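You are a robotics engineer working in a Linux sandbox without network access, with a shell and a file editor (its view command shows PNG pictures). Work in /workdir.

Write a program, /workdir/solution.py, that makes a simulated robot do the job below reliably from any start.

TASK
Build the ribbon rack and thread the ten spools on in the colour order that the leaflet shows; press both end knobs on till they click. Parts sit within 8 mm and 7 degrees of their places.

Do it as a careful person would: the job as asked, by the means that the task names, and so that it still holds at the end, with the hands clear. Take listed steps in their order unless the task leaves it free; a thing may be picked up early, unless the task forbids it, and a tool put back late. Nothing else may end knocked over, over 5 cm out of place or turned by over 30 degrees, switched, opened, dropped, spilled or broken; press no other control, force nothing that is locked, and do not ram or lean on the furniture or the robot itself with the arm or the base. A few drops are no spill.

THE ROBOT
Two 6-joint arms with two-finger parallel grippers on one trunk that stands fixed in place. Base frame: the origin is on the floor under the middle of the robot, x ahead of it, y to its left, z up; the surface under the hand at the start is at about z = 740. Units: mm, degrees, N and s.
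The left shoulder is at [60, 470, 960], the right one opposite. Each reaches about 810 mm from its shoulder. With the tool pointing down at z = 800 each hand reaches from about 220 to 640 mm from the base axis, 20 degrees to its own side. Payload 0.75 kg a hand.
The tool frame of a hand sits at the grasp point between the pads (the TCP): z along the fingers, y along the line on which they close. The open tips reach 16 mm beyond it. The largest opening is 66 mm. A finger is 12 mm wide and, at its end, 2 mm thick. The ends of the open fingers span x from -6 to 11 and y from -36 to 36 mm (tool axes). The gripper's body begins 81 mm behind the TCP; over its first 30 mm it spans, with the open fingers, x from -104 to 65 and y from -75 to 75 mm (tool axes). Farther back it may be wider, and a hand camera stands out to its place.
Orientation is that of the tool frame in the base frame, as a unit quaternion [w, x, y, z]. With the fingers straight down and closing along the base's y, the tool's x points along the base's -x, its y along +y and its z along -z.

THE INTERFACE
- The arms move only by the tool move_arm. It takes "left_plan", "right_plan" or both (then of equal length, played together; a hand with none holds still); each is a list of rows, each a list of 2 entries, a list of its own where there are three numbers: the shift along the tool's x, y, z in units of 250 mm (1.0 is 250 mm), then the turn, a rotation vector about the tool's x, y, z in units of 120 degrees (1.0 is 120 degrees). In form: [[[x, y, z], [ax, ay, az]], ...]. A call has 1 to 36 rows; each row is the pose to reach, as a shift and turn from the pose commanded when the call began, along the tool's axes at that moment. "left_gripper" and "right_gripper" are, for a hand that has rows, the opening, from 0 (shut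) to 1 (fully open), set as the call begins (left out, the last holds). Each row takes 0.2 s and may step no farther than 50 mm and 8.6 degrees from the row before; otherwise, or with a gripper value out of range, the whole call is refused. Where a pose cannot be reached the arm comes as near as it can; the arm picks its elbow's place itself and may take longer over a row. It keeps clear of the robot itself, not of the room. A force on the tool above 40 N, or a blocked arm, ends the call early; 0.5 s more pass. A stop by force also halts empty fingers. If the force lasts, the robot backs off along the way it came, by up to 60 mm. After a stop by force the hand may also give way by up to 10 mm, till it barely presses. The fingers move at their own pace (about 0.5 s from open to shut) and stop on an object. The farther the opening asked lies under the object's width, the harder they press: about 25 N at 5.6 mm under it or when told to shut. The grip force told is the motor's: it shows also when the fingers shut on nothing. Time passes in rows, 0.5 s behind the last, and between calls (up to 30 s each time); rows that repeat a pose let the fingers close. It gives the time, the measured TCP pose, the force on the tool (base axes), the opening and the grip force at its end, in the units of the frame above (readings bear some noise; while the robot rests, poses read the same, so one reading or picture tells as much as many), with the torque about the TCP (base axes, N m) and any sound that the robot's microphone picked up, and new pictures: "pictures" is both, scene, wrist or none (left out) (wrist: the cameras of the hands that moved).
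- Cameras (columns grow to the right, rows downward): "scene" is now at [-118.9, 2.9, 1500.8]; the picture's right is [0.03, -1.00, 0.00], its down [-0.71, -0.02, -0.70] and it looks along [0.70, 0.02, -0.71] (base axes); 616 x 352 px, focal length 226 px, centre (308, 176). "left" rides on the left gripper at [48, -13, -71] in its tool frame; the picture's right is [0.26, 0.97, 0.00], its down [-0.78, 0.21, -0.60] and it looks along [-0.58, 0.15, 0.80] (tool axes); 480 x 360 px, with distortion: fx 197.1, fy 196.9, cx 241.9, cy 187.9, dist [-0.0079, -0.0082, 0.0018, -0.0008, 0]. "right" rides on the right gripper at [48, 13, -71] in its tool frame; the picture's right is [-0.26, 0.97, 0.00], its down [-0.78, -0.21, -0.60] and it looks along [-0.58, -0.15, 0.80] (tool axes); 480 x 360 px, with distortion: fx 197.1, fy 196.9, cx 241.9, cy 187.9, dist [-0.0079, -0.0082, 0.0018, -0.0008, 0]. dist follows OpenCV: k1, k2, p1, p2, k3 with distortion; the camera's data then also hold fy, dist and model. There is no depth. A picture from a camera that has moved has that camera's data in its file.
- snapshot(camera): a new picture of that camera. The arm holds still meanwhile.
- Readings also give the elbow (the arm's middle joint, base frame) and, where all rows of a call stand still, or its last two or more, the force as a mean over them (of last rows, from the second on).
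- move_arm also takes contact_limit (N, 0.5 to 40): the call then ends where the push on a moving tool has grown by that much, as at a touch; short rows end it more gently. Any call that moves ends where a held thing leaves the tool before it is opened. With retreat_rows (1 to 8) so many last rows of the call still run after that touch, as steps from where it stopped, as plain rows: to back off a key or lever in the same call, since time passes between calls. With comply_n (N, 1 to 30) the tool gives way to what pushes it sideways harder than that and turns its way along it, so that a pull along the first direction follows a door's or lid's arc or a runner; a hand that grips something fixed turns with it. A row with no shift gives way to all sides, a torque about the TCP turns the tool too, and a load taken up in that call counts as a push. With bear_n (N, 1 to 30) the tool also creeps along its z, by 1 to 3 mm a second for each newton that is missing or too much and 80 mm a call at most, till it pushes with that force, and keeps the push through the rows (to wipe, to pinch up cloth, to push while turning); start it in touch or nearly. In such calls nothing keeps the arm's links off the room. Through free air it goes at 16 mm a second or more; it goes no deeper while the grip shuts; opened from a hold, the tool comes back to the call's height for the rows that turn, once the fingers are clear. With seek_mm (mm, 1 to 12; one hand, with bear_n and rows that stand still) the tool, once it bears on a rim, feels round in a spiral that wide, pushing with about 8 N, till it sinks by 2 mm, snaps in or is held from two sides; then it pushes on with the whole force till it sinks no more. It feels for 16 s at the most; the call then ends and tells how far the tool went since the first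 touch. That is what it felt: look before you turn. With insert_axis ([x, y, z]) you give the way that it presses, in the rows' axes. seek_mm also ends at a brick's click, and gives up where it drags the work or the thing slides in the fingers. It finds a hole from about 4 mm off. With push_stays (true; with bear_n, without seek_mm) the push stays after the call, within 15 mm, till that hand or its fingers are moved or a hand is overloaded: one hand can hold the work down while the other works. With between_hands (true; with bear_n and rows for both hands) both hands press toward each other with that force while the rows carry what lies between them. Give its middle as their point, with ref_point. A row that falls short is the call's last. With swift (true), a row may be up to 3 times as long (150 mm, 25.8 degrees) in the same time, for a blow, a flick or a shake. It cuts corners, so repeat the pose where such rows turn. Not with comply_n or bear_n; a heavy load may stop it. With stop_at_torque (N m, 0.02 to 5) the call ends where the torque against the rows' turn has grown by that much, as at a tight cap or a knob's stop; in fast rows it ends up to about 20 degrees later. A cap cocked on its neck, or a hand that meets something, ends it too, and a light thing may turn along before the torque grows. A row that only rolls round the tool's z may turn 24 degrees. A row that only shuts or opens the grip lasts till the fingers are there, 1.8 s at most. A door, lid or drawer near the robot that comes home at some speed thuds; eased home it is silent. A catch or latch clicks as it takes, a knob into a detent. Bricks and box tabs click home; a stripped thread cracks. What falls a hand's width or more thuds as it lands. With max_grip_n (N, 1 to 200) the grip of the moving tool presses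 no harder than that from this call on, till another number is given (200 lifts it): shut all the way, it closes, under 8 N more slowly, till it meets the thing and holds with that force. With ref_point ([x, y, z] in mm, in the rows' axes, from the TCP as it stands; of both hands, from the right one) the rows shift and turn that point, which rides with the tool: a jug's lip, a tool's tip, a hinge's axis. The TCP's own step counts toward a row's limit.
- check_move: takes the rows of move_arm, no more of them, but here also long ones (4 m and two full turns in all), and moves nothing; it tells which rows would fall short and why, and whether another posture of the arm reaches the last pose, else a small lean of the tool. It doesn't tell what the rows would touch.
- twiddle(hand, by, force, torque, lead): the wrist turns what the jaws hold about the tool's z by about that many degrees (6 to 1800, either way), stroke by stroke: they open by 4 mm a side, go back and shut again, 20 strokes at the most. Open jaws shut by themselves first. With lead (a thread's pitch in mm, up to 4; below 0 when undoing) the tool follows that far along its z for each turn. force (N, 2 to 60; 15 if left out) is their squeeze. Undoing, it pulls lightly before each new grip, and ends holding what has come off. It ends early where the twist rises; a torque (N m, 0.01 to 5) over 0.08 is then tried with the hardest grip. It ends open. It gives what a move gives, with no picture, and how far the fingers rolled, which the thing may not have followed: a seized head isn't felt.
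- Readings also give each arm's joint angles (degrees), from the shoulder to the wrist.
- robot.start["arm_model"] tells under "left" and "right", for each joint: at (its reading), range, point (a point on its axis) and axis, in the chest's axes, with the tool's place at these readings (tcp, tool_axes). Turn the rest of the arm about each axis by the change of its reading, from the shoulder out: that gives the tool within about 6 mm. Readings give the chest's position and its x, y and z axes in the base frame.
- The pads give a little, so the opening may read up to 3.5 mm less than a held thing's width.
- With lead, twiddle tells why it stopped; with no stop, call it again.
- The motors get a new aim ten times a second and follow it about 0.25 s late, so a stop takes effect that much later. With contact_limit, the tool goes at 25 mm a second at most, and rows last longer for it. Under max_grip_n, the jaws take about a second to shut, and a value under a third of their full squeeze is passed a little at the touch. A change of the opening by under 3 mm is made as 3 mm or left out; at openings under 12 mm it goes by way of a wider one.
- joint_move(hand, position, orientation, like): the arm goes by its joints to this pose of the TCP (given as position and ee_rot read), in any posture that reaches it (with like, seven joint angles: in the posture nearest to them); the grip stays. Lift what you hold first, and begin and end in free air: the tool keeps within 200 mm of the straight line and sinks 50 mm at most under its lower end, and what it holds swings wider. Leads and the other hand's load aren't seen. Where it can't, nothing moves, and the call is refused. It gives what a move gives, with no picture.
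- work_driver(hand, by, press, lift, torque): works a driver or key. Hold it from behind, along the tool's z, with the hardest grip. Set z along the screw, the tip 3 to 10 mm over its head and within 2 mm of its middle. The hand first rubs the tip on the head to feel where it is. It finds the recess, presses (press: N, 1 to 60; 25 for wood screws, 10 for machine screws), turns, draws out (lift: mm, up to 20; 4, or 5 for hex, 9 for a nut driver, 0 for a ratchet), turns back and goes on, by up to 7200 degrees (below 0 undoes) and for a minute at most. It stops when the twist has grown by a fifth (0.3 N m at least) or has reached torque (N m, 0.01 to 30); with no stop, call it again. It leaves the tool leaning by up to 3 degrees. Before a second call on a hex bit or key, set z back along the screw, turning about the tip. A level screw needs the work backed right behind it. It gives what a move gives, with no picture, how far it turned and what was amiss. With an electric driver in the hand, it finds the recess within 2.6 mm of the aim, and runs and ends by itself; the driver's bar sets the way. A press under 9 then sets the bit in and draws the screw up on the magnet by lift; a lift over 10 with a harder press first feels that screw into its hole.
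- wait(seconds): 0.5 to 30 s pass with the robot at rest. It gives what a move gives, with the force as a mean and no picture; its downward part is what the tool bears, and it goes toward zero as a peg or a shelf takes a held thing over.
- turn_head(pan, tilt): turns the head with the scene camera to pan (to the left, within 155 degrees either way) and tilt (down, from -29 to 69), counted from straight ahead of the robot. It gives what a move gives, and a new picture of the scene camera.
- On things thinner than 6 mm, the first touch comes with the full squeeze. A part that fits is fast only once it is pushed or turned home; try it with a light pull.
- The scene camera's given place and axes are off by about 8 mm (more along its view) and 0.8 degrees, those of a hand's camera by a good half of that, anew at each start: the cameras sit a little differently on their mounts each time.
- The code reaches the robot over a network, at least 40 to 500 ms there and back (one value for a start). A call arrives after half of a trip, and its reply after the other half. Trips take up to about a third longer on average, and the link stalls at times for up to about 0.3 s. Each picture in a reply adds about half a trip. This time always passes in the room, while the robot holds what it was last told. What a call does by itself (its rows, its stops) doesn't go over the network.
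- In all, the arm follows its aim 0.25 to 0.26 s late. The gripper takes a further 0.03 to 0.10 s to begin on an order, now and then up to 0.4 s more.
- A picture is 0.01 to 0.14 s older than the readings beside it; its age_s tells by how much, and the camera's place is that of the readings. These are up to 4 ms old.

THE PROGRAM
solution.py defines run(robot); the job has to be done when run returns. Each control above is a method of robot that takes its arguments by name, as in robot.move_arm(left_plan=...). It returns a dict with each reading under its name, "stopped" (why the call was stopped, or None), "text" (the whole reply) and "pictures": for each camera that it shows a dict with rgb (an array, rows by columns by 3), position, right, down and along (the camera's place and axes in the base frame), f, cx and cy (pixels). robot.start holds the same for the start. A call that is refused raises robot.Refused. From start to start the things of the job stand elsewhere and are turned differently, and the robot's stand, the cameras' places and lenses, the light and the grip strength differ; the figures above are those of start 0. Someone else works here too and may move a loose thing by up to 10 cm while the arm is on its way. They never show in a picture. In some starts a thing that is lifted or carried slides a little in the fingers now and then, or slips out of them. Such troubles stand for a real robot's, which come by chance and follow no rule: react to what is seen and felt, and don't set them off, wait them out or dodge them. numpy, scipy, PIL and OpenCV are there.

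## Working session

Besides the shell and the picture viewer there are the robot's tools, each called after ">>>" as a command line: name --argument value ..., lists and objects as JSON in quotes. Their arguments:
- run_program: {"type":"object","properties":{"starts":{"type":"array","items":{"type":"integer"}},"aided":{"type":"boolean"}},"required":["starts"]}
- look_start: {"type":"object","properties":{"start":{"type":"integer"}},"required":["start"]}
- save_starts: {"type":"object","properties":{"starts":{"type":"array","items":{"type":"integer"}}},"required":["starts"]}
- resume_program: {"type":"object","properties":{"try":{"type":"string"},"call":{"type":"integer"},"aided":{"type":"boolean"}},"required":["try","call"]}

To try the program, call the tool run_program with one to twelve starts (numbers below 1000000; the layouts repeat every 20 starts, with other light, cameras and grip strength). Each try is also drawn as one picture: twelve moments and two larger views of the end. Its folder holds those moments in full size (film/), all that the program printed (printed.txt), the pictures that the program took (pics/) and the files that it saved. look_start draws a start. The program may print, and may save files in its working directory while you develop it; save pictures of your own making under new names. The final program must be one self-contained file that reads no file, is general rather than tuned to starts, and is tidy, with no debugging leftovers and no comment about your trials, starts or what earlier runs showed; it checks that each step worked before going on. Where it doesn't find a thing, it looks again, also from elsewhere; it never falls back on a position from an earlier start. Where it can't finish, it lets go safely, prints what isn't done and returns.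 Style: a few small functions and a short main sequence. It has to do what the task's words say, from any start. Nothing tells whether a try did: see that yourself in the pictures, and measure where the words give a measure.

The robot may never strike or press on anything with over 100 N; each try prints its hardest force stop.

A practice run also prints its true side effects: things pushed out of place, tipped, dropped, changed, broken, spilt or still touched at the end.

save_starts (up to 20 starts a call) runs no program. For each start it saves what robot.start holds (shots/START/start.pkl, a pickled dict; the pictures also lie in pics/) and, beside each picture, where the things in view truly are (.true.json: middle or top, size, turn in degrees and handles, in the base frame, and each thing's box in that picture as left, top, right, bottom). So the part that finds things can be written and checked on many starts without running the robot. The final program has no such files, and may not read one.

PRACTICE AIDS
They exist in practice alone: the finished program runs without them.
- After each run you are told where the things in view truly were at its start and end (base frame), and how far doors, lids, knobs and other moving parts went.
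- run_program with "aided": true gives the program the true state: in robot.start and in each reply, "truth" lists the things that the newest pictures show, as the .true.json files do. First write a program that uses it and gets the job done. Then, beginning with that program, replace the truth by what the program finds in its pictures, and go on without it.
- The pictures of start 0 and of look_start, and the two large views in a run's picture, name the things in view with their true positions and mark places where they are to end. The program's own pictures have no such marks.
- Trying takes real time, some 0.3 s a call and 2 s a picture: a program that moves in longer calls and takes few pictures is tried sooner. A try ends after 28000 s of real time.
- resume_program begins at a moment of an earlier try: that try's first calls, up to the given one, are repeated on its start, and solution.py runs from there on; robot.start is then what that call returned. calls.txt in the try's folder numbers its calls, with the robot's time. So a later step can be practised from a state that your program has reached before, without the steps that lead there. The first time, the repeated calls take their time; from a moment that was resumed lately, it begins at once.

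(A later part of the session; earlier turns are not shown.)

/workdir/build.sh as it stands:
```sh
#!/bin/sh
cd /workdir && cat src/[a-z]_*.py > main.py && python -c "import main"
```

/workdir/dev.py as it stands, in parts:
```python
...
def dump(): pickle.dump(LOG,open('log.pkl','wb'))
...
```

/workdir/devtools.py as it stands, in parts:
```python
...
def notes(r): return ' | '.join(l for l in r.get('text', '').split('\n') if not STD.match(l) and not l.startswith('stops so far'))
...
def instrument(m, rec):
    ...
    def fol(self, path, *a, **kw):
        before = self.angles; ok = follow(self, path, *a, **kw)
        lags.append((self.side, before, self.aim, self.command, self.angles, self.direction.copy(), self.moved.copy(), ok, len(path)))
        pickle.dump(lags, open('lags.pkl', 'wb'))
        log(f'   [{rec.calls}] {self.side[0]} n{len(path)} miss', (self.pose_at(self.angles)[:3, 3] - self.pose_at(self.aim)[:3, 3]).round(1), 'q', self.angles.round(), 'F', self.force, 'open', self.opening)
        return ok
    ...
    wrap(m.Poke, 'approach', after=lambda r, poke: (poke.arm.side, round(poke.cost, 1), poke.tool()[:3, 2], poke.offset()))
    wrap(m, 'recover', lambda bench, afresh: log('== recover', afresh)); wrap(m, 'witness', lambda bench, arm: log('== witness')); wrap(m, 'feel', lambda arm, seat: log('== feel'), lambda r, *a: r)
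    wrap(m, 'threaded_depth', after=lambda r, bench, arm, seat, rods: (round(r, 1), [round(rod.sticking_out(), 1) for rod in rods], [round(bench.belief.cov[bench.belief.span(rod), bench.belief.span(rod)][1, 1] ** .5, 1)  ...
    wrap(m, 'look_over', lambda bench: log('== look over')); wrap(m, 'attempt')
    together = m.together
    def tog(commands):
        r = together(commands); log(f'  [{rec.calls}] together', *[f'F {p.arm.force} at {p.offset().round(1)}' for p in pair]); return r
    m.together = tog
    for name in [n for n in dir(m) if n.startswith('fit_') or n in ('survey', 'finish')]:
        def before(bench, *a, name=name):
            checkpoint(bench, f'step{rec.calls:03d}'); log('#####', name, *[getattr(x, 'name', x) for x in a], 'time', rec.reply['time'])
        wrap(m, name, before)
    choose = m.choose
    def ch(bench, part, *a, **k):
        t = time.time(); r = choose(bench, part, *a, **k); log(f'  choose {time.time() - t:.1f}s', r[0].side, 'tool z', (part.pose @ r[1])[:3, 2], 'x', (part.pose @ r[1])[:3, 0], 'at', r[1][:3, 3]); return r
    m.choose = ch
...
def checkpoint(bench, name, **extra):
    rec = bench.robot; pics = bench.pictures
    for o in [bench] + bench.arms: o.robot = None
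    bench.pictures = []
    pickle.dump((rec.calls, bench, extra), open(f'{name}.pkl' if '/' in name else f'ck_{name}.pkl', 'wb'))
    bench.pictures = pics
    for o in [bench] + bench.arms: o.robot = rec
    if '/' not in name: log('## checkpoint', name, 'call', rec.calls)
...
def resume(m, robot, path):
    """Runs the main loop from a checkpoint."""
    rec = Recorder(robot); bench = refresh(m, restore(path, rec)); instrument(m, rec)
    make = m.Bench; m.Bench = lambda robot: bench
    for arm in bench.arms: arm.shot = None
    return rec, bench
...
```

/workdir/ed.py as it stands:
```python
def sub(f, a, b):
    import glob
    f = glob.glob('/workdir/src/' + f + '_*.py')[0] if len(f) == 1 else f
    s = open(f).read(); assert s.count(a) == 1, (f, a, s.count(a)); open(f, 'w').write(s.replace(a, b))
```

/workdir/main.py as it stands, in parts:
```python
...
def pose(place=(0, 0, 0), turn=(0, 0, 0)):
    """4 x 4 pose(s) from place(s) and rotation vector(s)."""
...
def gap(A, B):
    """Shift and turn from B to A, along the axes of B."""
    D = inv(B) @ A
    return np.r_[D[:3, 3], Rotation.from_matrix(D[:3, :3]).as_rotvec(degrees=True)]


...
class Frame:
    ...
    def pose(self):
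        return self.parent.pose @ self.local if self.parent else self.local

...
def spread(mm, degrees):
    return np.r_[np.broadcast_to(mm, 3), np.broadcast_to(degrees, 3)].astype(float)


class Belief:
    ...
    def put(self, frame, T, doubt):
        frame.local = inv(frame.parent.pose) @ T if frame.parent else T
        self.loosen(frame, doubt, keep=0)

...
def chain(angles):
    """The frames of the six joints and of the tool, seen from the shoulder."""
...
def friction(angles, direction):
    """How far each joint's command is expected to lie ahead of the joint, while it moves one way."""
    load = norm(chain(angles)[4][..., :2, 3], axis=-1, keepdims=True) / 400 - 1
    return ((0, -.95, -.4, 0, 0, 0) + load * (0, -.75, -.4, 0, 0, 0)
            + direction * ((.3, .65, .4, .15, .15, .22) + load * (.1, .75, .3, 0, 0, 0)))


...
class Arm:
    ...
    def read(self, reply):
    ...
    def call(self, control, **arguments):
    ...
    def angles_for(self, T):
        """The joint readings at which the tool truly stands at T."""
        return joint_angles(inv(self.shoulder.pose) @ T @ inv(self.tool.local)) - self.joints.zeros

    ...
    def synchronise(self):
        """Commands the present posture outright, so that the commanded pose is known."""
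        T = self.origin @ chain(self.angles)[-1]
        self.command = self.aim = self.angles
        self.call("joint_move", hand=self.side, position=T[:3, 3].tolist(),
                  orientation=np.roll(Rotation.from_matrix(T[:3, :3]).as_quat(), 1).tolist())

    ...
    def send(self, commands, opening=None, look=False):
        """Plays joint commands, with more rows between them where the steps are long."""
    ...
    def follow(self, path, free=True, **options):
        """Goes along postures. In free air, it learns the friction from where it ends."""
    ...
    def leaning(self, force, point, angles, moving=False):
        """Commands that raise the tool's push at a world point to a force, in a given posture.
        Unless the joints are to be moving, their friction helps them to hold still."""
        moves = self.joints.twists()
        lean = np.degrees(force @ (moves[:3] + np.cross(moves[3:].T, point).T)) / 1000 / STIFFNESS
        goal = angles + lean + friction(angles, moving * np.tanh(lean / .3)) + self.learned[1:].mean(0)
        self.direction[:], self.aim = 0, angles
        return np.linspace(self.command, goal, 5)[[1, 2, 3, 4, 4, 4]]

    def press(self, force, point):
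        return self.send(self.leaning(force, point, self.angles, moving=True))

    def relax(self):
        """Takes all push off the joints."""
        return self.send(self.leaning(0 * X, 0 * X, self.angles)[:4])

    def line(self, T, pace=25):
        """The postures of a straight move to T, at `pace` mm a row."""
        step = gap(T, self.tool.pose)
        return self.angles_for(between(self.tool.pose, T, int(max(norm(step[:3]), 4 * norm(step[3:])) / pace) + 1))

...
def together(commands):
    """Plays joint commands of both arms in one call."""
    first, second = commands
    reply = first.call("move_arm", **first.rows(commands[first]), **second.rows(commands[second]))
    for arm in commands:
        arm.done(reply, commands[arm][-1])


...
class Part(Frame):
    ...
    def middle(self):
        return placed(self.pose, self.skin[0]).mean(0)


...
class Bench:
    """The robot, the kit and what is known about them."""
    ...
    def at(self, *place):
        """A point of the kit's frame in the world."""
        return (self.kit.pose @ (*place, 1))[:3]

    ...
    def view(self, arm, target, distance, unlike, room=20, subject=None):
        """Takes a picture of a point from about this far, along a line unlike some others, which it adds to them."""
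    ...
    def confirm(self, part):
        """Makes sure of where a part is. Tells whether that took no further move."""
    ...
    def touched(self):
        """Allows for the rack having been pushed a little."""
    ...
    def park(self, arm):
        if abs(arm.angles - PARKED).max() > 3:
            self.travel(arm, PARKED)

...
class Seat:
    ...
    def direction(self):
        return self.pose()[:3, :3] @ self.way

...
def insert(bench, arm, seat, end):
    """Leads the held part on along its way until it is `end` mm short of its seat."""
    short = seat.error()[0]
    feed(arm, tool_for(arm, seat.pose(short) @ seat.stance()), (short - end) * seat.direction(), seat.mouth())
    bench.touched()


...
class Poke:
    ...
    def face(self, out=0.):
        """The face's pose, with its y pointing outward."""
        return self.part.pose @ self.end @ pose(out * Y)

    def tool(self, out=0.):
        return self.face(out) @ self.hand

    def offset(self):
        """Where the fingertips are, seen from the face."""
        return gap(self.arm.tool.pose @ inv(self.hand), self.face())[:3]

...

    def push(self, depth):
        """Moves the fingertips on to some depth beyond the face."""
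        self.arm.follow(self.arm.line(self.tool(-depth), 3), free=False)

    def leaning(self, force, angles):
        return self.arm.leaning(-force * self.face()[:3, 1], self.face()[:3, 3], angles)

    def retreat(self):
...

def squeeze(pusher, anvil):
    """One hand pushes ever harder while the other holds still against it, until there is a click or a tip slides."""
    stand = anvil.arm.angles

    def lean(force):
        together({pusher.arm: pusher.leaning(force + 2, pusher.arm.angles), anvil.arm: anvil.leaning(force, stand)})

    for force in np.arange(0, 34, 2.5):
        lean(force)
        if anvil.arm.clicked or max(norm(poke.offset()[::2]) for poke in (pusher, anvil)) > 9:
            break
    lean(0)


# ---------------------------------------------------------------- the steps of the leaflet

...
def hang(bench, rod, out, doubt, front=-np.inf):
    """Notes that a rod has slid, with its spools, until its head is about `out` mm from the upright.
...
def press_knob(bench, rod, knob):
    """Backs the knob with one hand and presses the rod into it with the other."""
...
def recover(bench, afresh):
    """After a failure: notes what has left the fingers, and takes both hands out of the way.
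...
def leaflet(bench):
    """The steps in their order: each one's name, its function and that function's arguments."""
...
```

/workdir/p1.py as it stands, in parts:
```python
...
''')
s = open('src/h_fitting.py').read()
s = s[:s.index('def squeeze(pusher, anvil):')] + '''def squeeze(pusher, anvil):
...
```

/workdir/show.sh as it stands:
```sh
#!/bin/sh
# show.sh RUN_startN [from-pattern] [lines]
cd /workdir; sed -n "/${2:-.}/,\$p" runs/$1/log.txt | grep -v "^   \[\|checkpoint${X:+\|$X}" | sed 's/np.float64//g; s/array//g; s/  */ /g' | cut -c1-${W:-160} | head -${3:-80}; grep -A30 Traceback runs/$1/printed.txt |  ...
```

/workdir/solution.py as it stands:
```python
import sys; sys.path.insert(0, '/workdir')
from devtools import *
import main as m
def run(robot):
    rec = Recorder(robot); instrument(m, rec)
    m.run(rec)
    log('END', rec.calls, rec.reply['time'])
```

```bash
cd /workdir && for r in runs/035_* runs/036_* runs/037_*; do echo $r; grep -B2 'heard: snap\|heard:$' $r/log.txt | grep together | sed 's/  */ /g' | cut -c1-130; grep -c blocked $r/log.txt; done; X='held\|advance\|camera' W=150 ./show.sh 037_start1005 'fit_knob' 50 | grep 'together\|approach\|blocked\|squeeze'
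```

```text
runs/035_start0
 [478] together '' (array([ 2.8, 10.8, 3.1]), array([-5.65, 2.99, -4.77])) (array([ 9.2, -5.4, -4.2]), array([ 0.45, 4.06, -2.74])
 [479] together '' (array([ 3.8, 13. , 2. ]), array([-4.43, 2.59, -3.92])) (array([ 7.8, -7.3, -5.8]), array([-0.78, 1.85, -1.36])
 [543] together '' (array([ 8.9, 5.1, -4.4]), array([-5.29, -2.16, -0.39])) (array([ -5.1, -10.9, -0.2]), array([ 0.28, -0.27, -2.
 [544] together '' (array([ 2.7, 9.6, -5.3]), array([-6.75, -0.55, 0.66])) (array([ -0.9, -11.3, 1.7]), array([ 3.09, 1.52, -3.78]
0
runs/035_start15
0
runs/035_start17
 [615] together '' (array([ 7.6, 6.5, -1.9]), array([-0.45, -2.07, -2.15])) (array([-5. , -9.7, 1.2]), array([-4.66, -4.78, -3.19]
 [616] together '' (array([14.8, 7. , -1.6]), array([-1.65, -1.24, -0.91])) (array([ 7.9, -6.6, 0. ]), array([ -7.8 , -10.14, -4.9
 [673] together '' (array([ 0.4, 13.9, 2.4]), array([-5.13, 2.16, -4.97])) (array([14.3, -5.7, -6.4]), array([-2.59, 3.29, -0.11])
 [674] together '' (array([ 3.2, 15.2, 2.1]), array([-5.99, 4.46, -5.87])) (array([ 6.5, -13.5, -3. ]), array([ 1.2 , 2.35, -2.28]
0
runs/035_start19
 [497] together '' (array([ 4.9, 12.1, 3.8]), array([-7.11, 4.01, -5.88])) (array([11. , -8.3, -3.4]), array([ 4.58, 5.99, -5.22])
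 [498] together '' (array([ 5.6, 13.2, 2.4]), array([-6.75, 5.73, -5.62])) (array([11.9, -8.1, -4.3]), array([ 4.68, 6.02, -4.65])
 [553] together '' (array([ 4. , 5.5, -3.1]), array([-3.57, -2.2 , 0.21])) (array([-0.5, -8.1, -0.6]), array([ 0.65, 1.98, -3.29])
 [554] together '' (array([ 0.5, 7.6, -4.1]), array([-2.83, -2.06, -0.65])) (array([ -2.3, -10.5, -1.2]), array([ 2.03, 3.58, -4.1
0
runs/035_start5
 [496] together '' (array([-9.3, 11.1, 1.5]), array([-0.91, -0.7 , -1.78])) (array([ 6.1, -6.4, 0. ]), array([-20.53, -0.79, -5.62
 [497] together '' (array([-1.4, 11.6, 2.4]), array([-2.43, 0.44, -3.3 ])) (array([ 5.6, -9. , 0.7]), array([-18.43, -0.59, -5.23]
 [610] together '' (array([ 5.3, 12.4, -4.4]), array([-6.4 , 1.53, 2.96])) (array([ 6.3, -4.9, 0.9]), array([-12.83, -10.57, -9.01
 [611] together '' (array([ 0.7, 13.3, -5.5]), array([-6.27, 2.3 , 3.04])) (array([ 7.8, -6.5, -0.6]), array([-10.93, -11.04, -7.5
0
runs/035_start9
 [677] together '' (array([-0.9, 6.3, -0.4]), array([ 2.96, 0.3 , -3.99])) (array([ -9.1, -10.6, -0.2]), array([ 1.84, 0.18, -2.02
 [678] together '' (array([8.2, 6.4, 0.6]), array([ 2.46, -0.48, -3.36])) (array([ -2.9, -10.4, -0.5]), array([ 4.32, 0.37, -3.05]
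 [752] together '' (array([-3.9, 5.3, -1.4]), array([-3.3 , -0.13, -0.51])) (array([ 0.3, -6.7, -2.1]), array([-0.56, 2.13, -2.58]
 [753] together '' (array([ 0.8, 8.9, -2.6]), array([-4.09, 0.55, 0.02])) (array([ 7.9, -2.9, -2.8]), array([ 1.9 , 4.18, -3.24]))
0
runs/036_start1005
0
runs/036_start1009
 [556] together F [ 5. 3.1 -1.4] at [ 2. 1.4 -0.1] F [ 1. -3. 0.] at [-3.4 -1. 2.8]
 [557] together F [-4.6 7.8 0.5] at [ 1.8 1.2 -0.1] F [11.6 2. -0.7] at [-4.5 -1.6 3.9]
0
runs/036_start1015
0
runs/036_start1017
 [518] together F [-5.8 2. 0.9] at [-1.4 1.2 -0.2] F [-5.5 -3.7 1. ] at [-4.1 0.1 3.3]
2
runs/037_start1005
 [543] together F [ 5.5 10.5 -2.5] at [-4.2 1. -5. ] F [ -7.1 -15.1 3.8] at [-2.5 -0.7 -3.7]
 [544] together F [ 1.4 14.7 -0.8] at [-5.4 1.3 -5.1] F [ -2.5 -14.2 1.9] at [-2.9 -1.6 -1. ]
 [612] together F [ 1. 9.4 -1.7] at [-0.1 1.2 1.4] F [ 4.2 -2.8 -1.3] at [-2.4 -2.1 1. ]
 [613] together F [ 2.8 10.8 -0.7] at [-0.6 0.8 1.8] F [ -2.2 -10.9 -1.3] at [-1.6 -2. 0.7]
0
runs/037_start1009
 [532] together F [-8.1 1.9 -1. ] at [-1.4 -0.2 -1.8] F [-2.2 -2.1 0.7] at [-3.6 2.7 -0.3]
 [588] together F [ 0.8 7.6 -1.5] at [1.6 2.7 0.1] F [ -7.1 -10.2 -0.6] at [-6.7 0.5 4. ]
 [589] together F [ 2.1 9.5 -0.9] at [1.8 2.5 0.3] F [-2.7 -9.8 -1.6] at [-7.1 0.5 4.2]
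2
runs/037_start1015
 [493] together F [ 1.2 16.3 0.8] at [-4.4 0.8 -3.9] F [10.7 -4.8 -1.1] at [-4.5 1.5 -1. ]
 [494] together F [ 5.4 18.4 -0.6] at [-4.8 0.4 -3.9] F [ -1.9 -18.8 -1.2] at [-3.9 2.2 -2.2]
 [556] together F [-1.5 10.4 0.6] at [-1.9 0.1 -0.6] F [ 2.1 -9.8 -1.5] at [-3.7 -0.1 -1.2]
 [557] together F [ 1.4 15. -1. ] at [-2.6 -0.1 -0.4] F [ 3.1 -10.1 0. ] at [-3.6 -0.1 -1.3]
0
runs/037_start1017
 [603] together F [-1.8 15.5 -0.4] at [2.9 2.7 1.4] F [ -4. -14.9 -1.2] at [-4.6 -1.8 1.9]
 [604] together F [ 5. 15.3 -1.4] at [2.9 2.5 1.6] F [ -5. -17.2 -0.9] at [-4.2 -1.8 2.2]
 [745] together F [-4.1 13.4 -0.3] at [0.1 2. 0.3] F [ -6.7 -14.2 0. ] at [-2. 0.2 -0.5]
 [746] together F [-4.1 15.7 -0.4] at [-1. 1.9 0.3] F [ -4.1 -15.2 -0.3] at [-3.1 0.1 -0.5]
5
 [498-501] approach ('right', (4.4), ([ 0.33, 0.79, -0.52]), ([-0.39, 4.15, -0.42]))
 [503-507] approach ('left', (0.8), ([-0.01, -0.74, -0.67]), ([0.92, 4.87, 1.02]))
 [509] together F [ 1.6 1.8 -1.3] at [-1.5 2.6 -3.4] F [-11.2 -9. 2.5] at [-2.2 -3. 1.1]
 [510] together F [ 7.5 3.6 -2.1] at [-2.8 2.2 -4. ] F [ 2.6 -0.8 -1.4] at [-3.9 -3. 2.1]
 [511] together F [ 4.9 6.1 -2.6] at [-4.2 1.8 -5.1] F [ 3.9 -2.1 -0.1] at [-3.9 -3.3 2.7]
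 [512] together F [ 4. 8.2 -1.8] at [-5.8 1. -5.7] F [ -8.4 -14.1 1.3] at [-2.7 -2.2 1. ]
 [513] together F [ 3.7 12.1 -2.2] at [-7.2 1. -6.9] F [11.4 -0.9 -2.4] at [-4.7 -3.1 3. ]
 [514] together F [-0.6 1.6 -1.6] at [-8.6 0.8 -7.2] F [ 7.7 4.7 -2.3] at [-4.9 -1.8 1.9]
 [508-514] squeeze False
 [529-532] approach ('right', (5.8), ([ 0.4 , 0.8 , -0.45]), ([ 0.63, 3.48, -0.14]))
 [534-537] approach ('left', (0.9), ([ 0.01, -0.74, -0.67]), ([-0.26, 5. , -0.88]))
 [539] together F [ 3.9 1.7 -1.1] at [ 0.3 2.8 -2. ] F [-0.8 -0.5 2.3] at [-5. -1.3 0.3]
 [540] together F [ 0.5 3.5 -0.8] at [ 0.1 2.5 -1.9] F [ 4.6 1.1 -0.5] at [-3.5 -1.1 -2.1]
 [541] together F [-4.9 6.7 -0.7] at [-1.2 1.1 -1.6] F [ 0.8 -4.7 -0.3] at [-0.8 -0.3 -6.9]
 [542] together F [ 1.4 8.7 -0.9] at [-2.5 1.3 -3.2] F [10.3 1.6 -3.8] at [-1.6 -0.4 -5.8]
 [543] together F [ 5.5 10.5 -2.5] at [-4.2 1. -5. ] F [ -7.1 -15.1 3.8] at [-2.5 -0.7 -3.7]
 [544] together F [ 1.4 14.7 -0.8] at [-5.4 1.3 -5.1] F [ -2.5 -14.2 1.9] at [-2.9 -1.6 -1. ]
 [545] together F [ 3.3 16.6 -0.8] at [-7. 0.6 -5.6] F [ -1.7 -15.3 1.1] at [-3. -1.1 -2. ]
 [546] together F [-4.4 3.2 0.5] at [-7.5 0.7 -5.8] F [ 0.7 0.8 -0.5] at [-3.9 -0.7 -1.6]
 [538-546] squeeze True
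 [556-560] approach ('left', (0.8), ([ 0.01, -0.74, -0.67]), ([ 0.44, 3.79, -1.3 ]))
```

```bash
cd /workdir && cat > dev_sq.py <<'EOF'
import sys; sys.path.insert(0, '/workdir')
from devtools import *
import main as m
from main import *
MODE = open('/workdir/mode.txt').read().split()
def run(robot):
    rec, bench = resume(m, robot, MODE[0])
    rod = bench.rods[0]
    def show(tag, r, pusher, anvil):
        print(tag, 't', r['time'], *[f'F {p.arm.force} at {p.offset().round(1)}' for p in (pusher, anvil)], notes(r)[:330])
    def between(pusher, anvil):
        still = [[[0, 0, 0], [0, 0, 0]]] * 10
        for force in (10, 18, 25, 30):
            r = pusher.arm.call('move_arm', left_plan=still, right_plan=still, bear_n=force, between_hands=True)
            show(force, r, pusher, anvil)
            if anvil.arm.clicked or max(norm(p.offset()) for p in (pusher, anvil)) > 12: break
        r = pusher.arm.call('wait', seconds=1); show('wait', r, pusher, anvil)
        raise SystemExit
    m.squeeze = locals()[MODE[1]]
    try: m.press_knob(bench, rod, rod.knob)
    except SystemExit: pass
EOF
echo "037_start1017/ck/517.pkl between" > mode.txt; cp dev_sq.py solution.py
```

```text
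(no output)
```

>>> resume_program --try "037_start1017" --call 517

```text
start 1017: the program crashed; ended at 951 s after 2 calls; force stops 0; side effects: none; picture: runs/038_start1017/film.png
truly, at the start (base frame, mm): white upright middle [580.0, 201.0, 797.0], turned -90.0 degrees; headed rod middle [442.0, 54.0, 767.0], turned 0.0 degrees; blue ribbon spool middle [571.0, -155.0, 772.0], turned 0.0 degrees; purple ribbon spool middle [488.0, -211.0, 772.0], turned 0.0 degrees; pink ribbon spool middle [654.0, -155.0, 772.0], turned 0.0 degrees; grey ribbon spool middle [488.0, -99.0, 772.0], turned 0.0 degrees; black ribbon spool middle [405.0, -155.0, 772.0], turned 0.0 degrees; headed rod middle [386.0, 54.0, 767.0], turned 0.0 degrees; red ribbon spool middle [654.0, -211.0, 772.0], turned 0.0 degrees; orange ribbon spool middle [405.0, -99.0, 772.0], turned 0.0 degrees; yellow ribbon spool middle [571.0, -211.0, 772.0], turned 0.0 degrees; green ribbon spool middle [405.0, -211.0, 772.0], turned 0.0 degrees; teal ribbon spool middle [488.0, -155.0, 772.0], turned 0.0 degrees; white tie bar middle [549.0, 299.0, 765.0], turned -89.0 degrees; brown end knob middle [425.0, 280.0, 761.0], turned 0.0 degrees; brown end knob middle [425.0, 217.0, 761.0], turned 0.0 degrees
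truly, at the end (base frame, mm): white upright middle [575.0, 107.0, 805.0], turned -90.0 degrees; headed rod middle [619.0, 54.0, 823.0], turned 14.0 degrees; blue ribbon spool middle [618.0, 71.0, 821.0], turned 3.0 degrees; purple ribbon spool middle [619.0, 51.0, 820.0], turned 3.0 degrees; pink ribbon spool middle [618.0, 31.0, 819.0], turned 9.0 degrees; grey ribbon spool middle [620.0, 11.0, 819.0], turned 3.0 degrees; black ribbon spool middle [620.0, -9.0, 818.0], turned 3.0 degrees; headed rod middle [532.0, 61.0, 824.0], turned 13.0 degrees; red ribbon spool middle [532.0, 75.0, 821.0], turned 8.0 degrees; orange ribbon spool middle [532.0, 55.0, 820.0], turned 1.0 degrees; yellow ribbon spool middle [533.0, 35.0, 820.0], turned 0.0 degrees; green ribbon spool middle [532.0, 15.0, 819.0], turned 4.0 degrees; teal ribbon spool middle [533.0, -6.0, 818.0], turned 2.0 degrees; white tie bar middle [576.0, -24.0, 819.0], turned 92.0 degrees; brown end knob middle [425.0, 280.0, 761.0], turned 0.0 degrees; brown end knob middle [620.0, -38.0, 819.0], turned -2.0 degrees
Traceback (most recent call last):
  File "/workdir/devtools.py", line 85, in g
    try: r = f(*a, **k)
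             ~^^^^^^^^^
  File "/workdir/main.py", line 1279, in confirm
    if part in self.look(arm).present:
               ~~~~~~~~~^^^^^
  File "/workdir/main.py", line 1177, in look
    return self.observe(shot, arm.camera)
           ~~~~~~~~~~~~^^^^^^^^^^^^^^^^^^
  File "/workdir/devtools.py", line 58, in obs
    checkpoint(self, 'ck/%03d' % rec.calls)
    ~~~~~~~~~~^^^^^^^^^^^^^^^^^^^^^^^^^^^^^
  File "/workdir/devtools.py", line 127, in checkpoint
    pickle.dump((rec.calls, bench, extra), open(f'{name}.pkl' if '/' in name else f'ck_{name}.pkl', 'wb'))
    ~~~~~~~~~~~^^^^^^^^^^^^^^^^^^^^^^^^^^^^^^^^^^^^^^^^^^^^^^^^^^^^^^^^^^^^^^^^^^^^^^^^^^^^^^^^^^^^^^^^^^^
_pickle.PicklingError: Can't pickle <class 'main.Bench'>: it's not the same object as main.Bench
Traceback (most recent call last):
  File "solution.py", line 20, in run
    try: m.press_knob(bench, rod, rod.knob)
         ~~~~~~~~~~~~^^^^^^^^^^^^^^^^^^^^^^
  File "/workdir/main.py", line 1935, in press_knob
    anvil.inspect()
    ~~~~~~~~~~~~~^^
  File "/workdir/main.py", line 1756, in inspect
    if not self.bench.confirm(self.part):
           ~~~~~~~~~~~~~~~~~~^^^^^^^^^^^
  File "/workdir/devtools.py", line 85, in g
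    try: r = f(*a, **k)
             ~^^^^^^^^^
  File "/workdir/main.py", line 1279, in confirm
    if part in self.look(arm).present:
               ~~~~~~~~~^^^^^
  File "/workdir/main.py", line 1177, in look
    return self.observe(shot, arm.camera)
           ~~~~~~~~~~~~^^^^^^^^^^^^^^^^^^
  File "/workdir/devtools.py", line 58, in obs
    checkpoint(self, 'ck/%03d' % rec.calls)
    ~~~~~~~~~~^^^^^^^^^^^^^^^^^^^^^^^^^^^^^
  File "/workdir/devtools.py", line 127, in checkpoint
    pickle.dump((rec.calls, bench, extra), open(f'{name}.pkl' if '/' in name else f'ck_{name}.pkl', 'wb'))
    ~~~~~~~~~~~^^^^^^^^^^^^^^^^^^^^^^^^^^^^^^^^^^^^^^^^^^^^^^^^^^^^^^^^^^^^^^^^^^^^^^^^^^^^^^^^^^^^^^^^^^^
_pickle.PicklingError: Can't pickle <class 'main.Bench'>: it's not the same object as main.Bench
```

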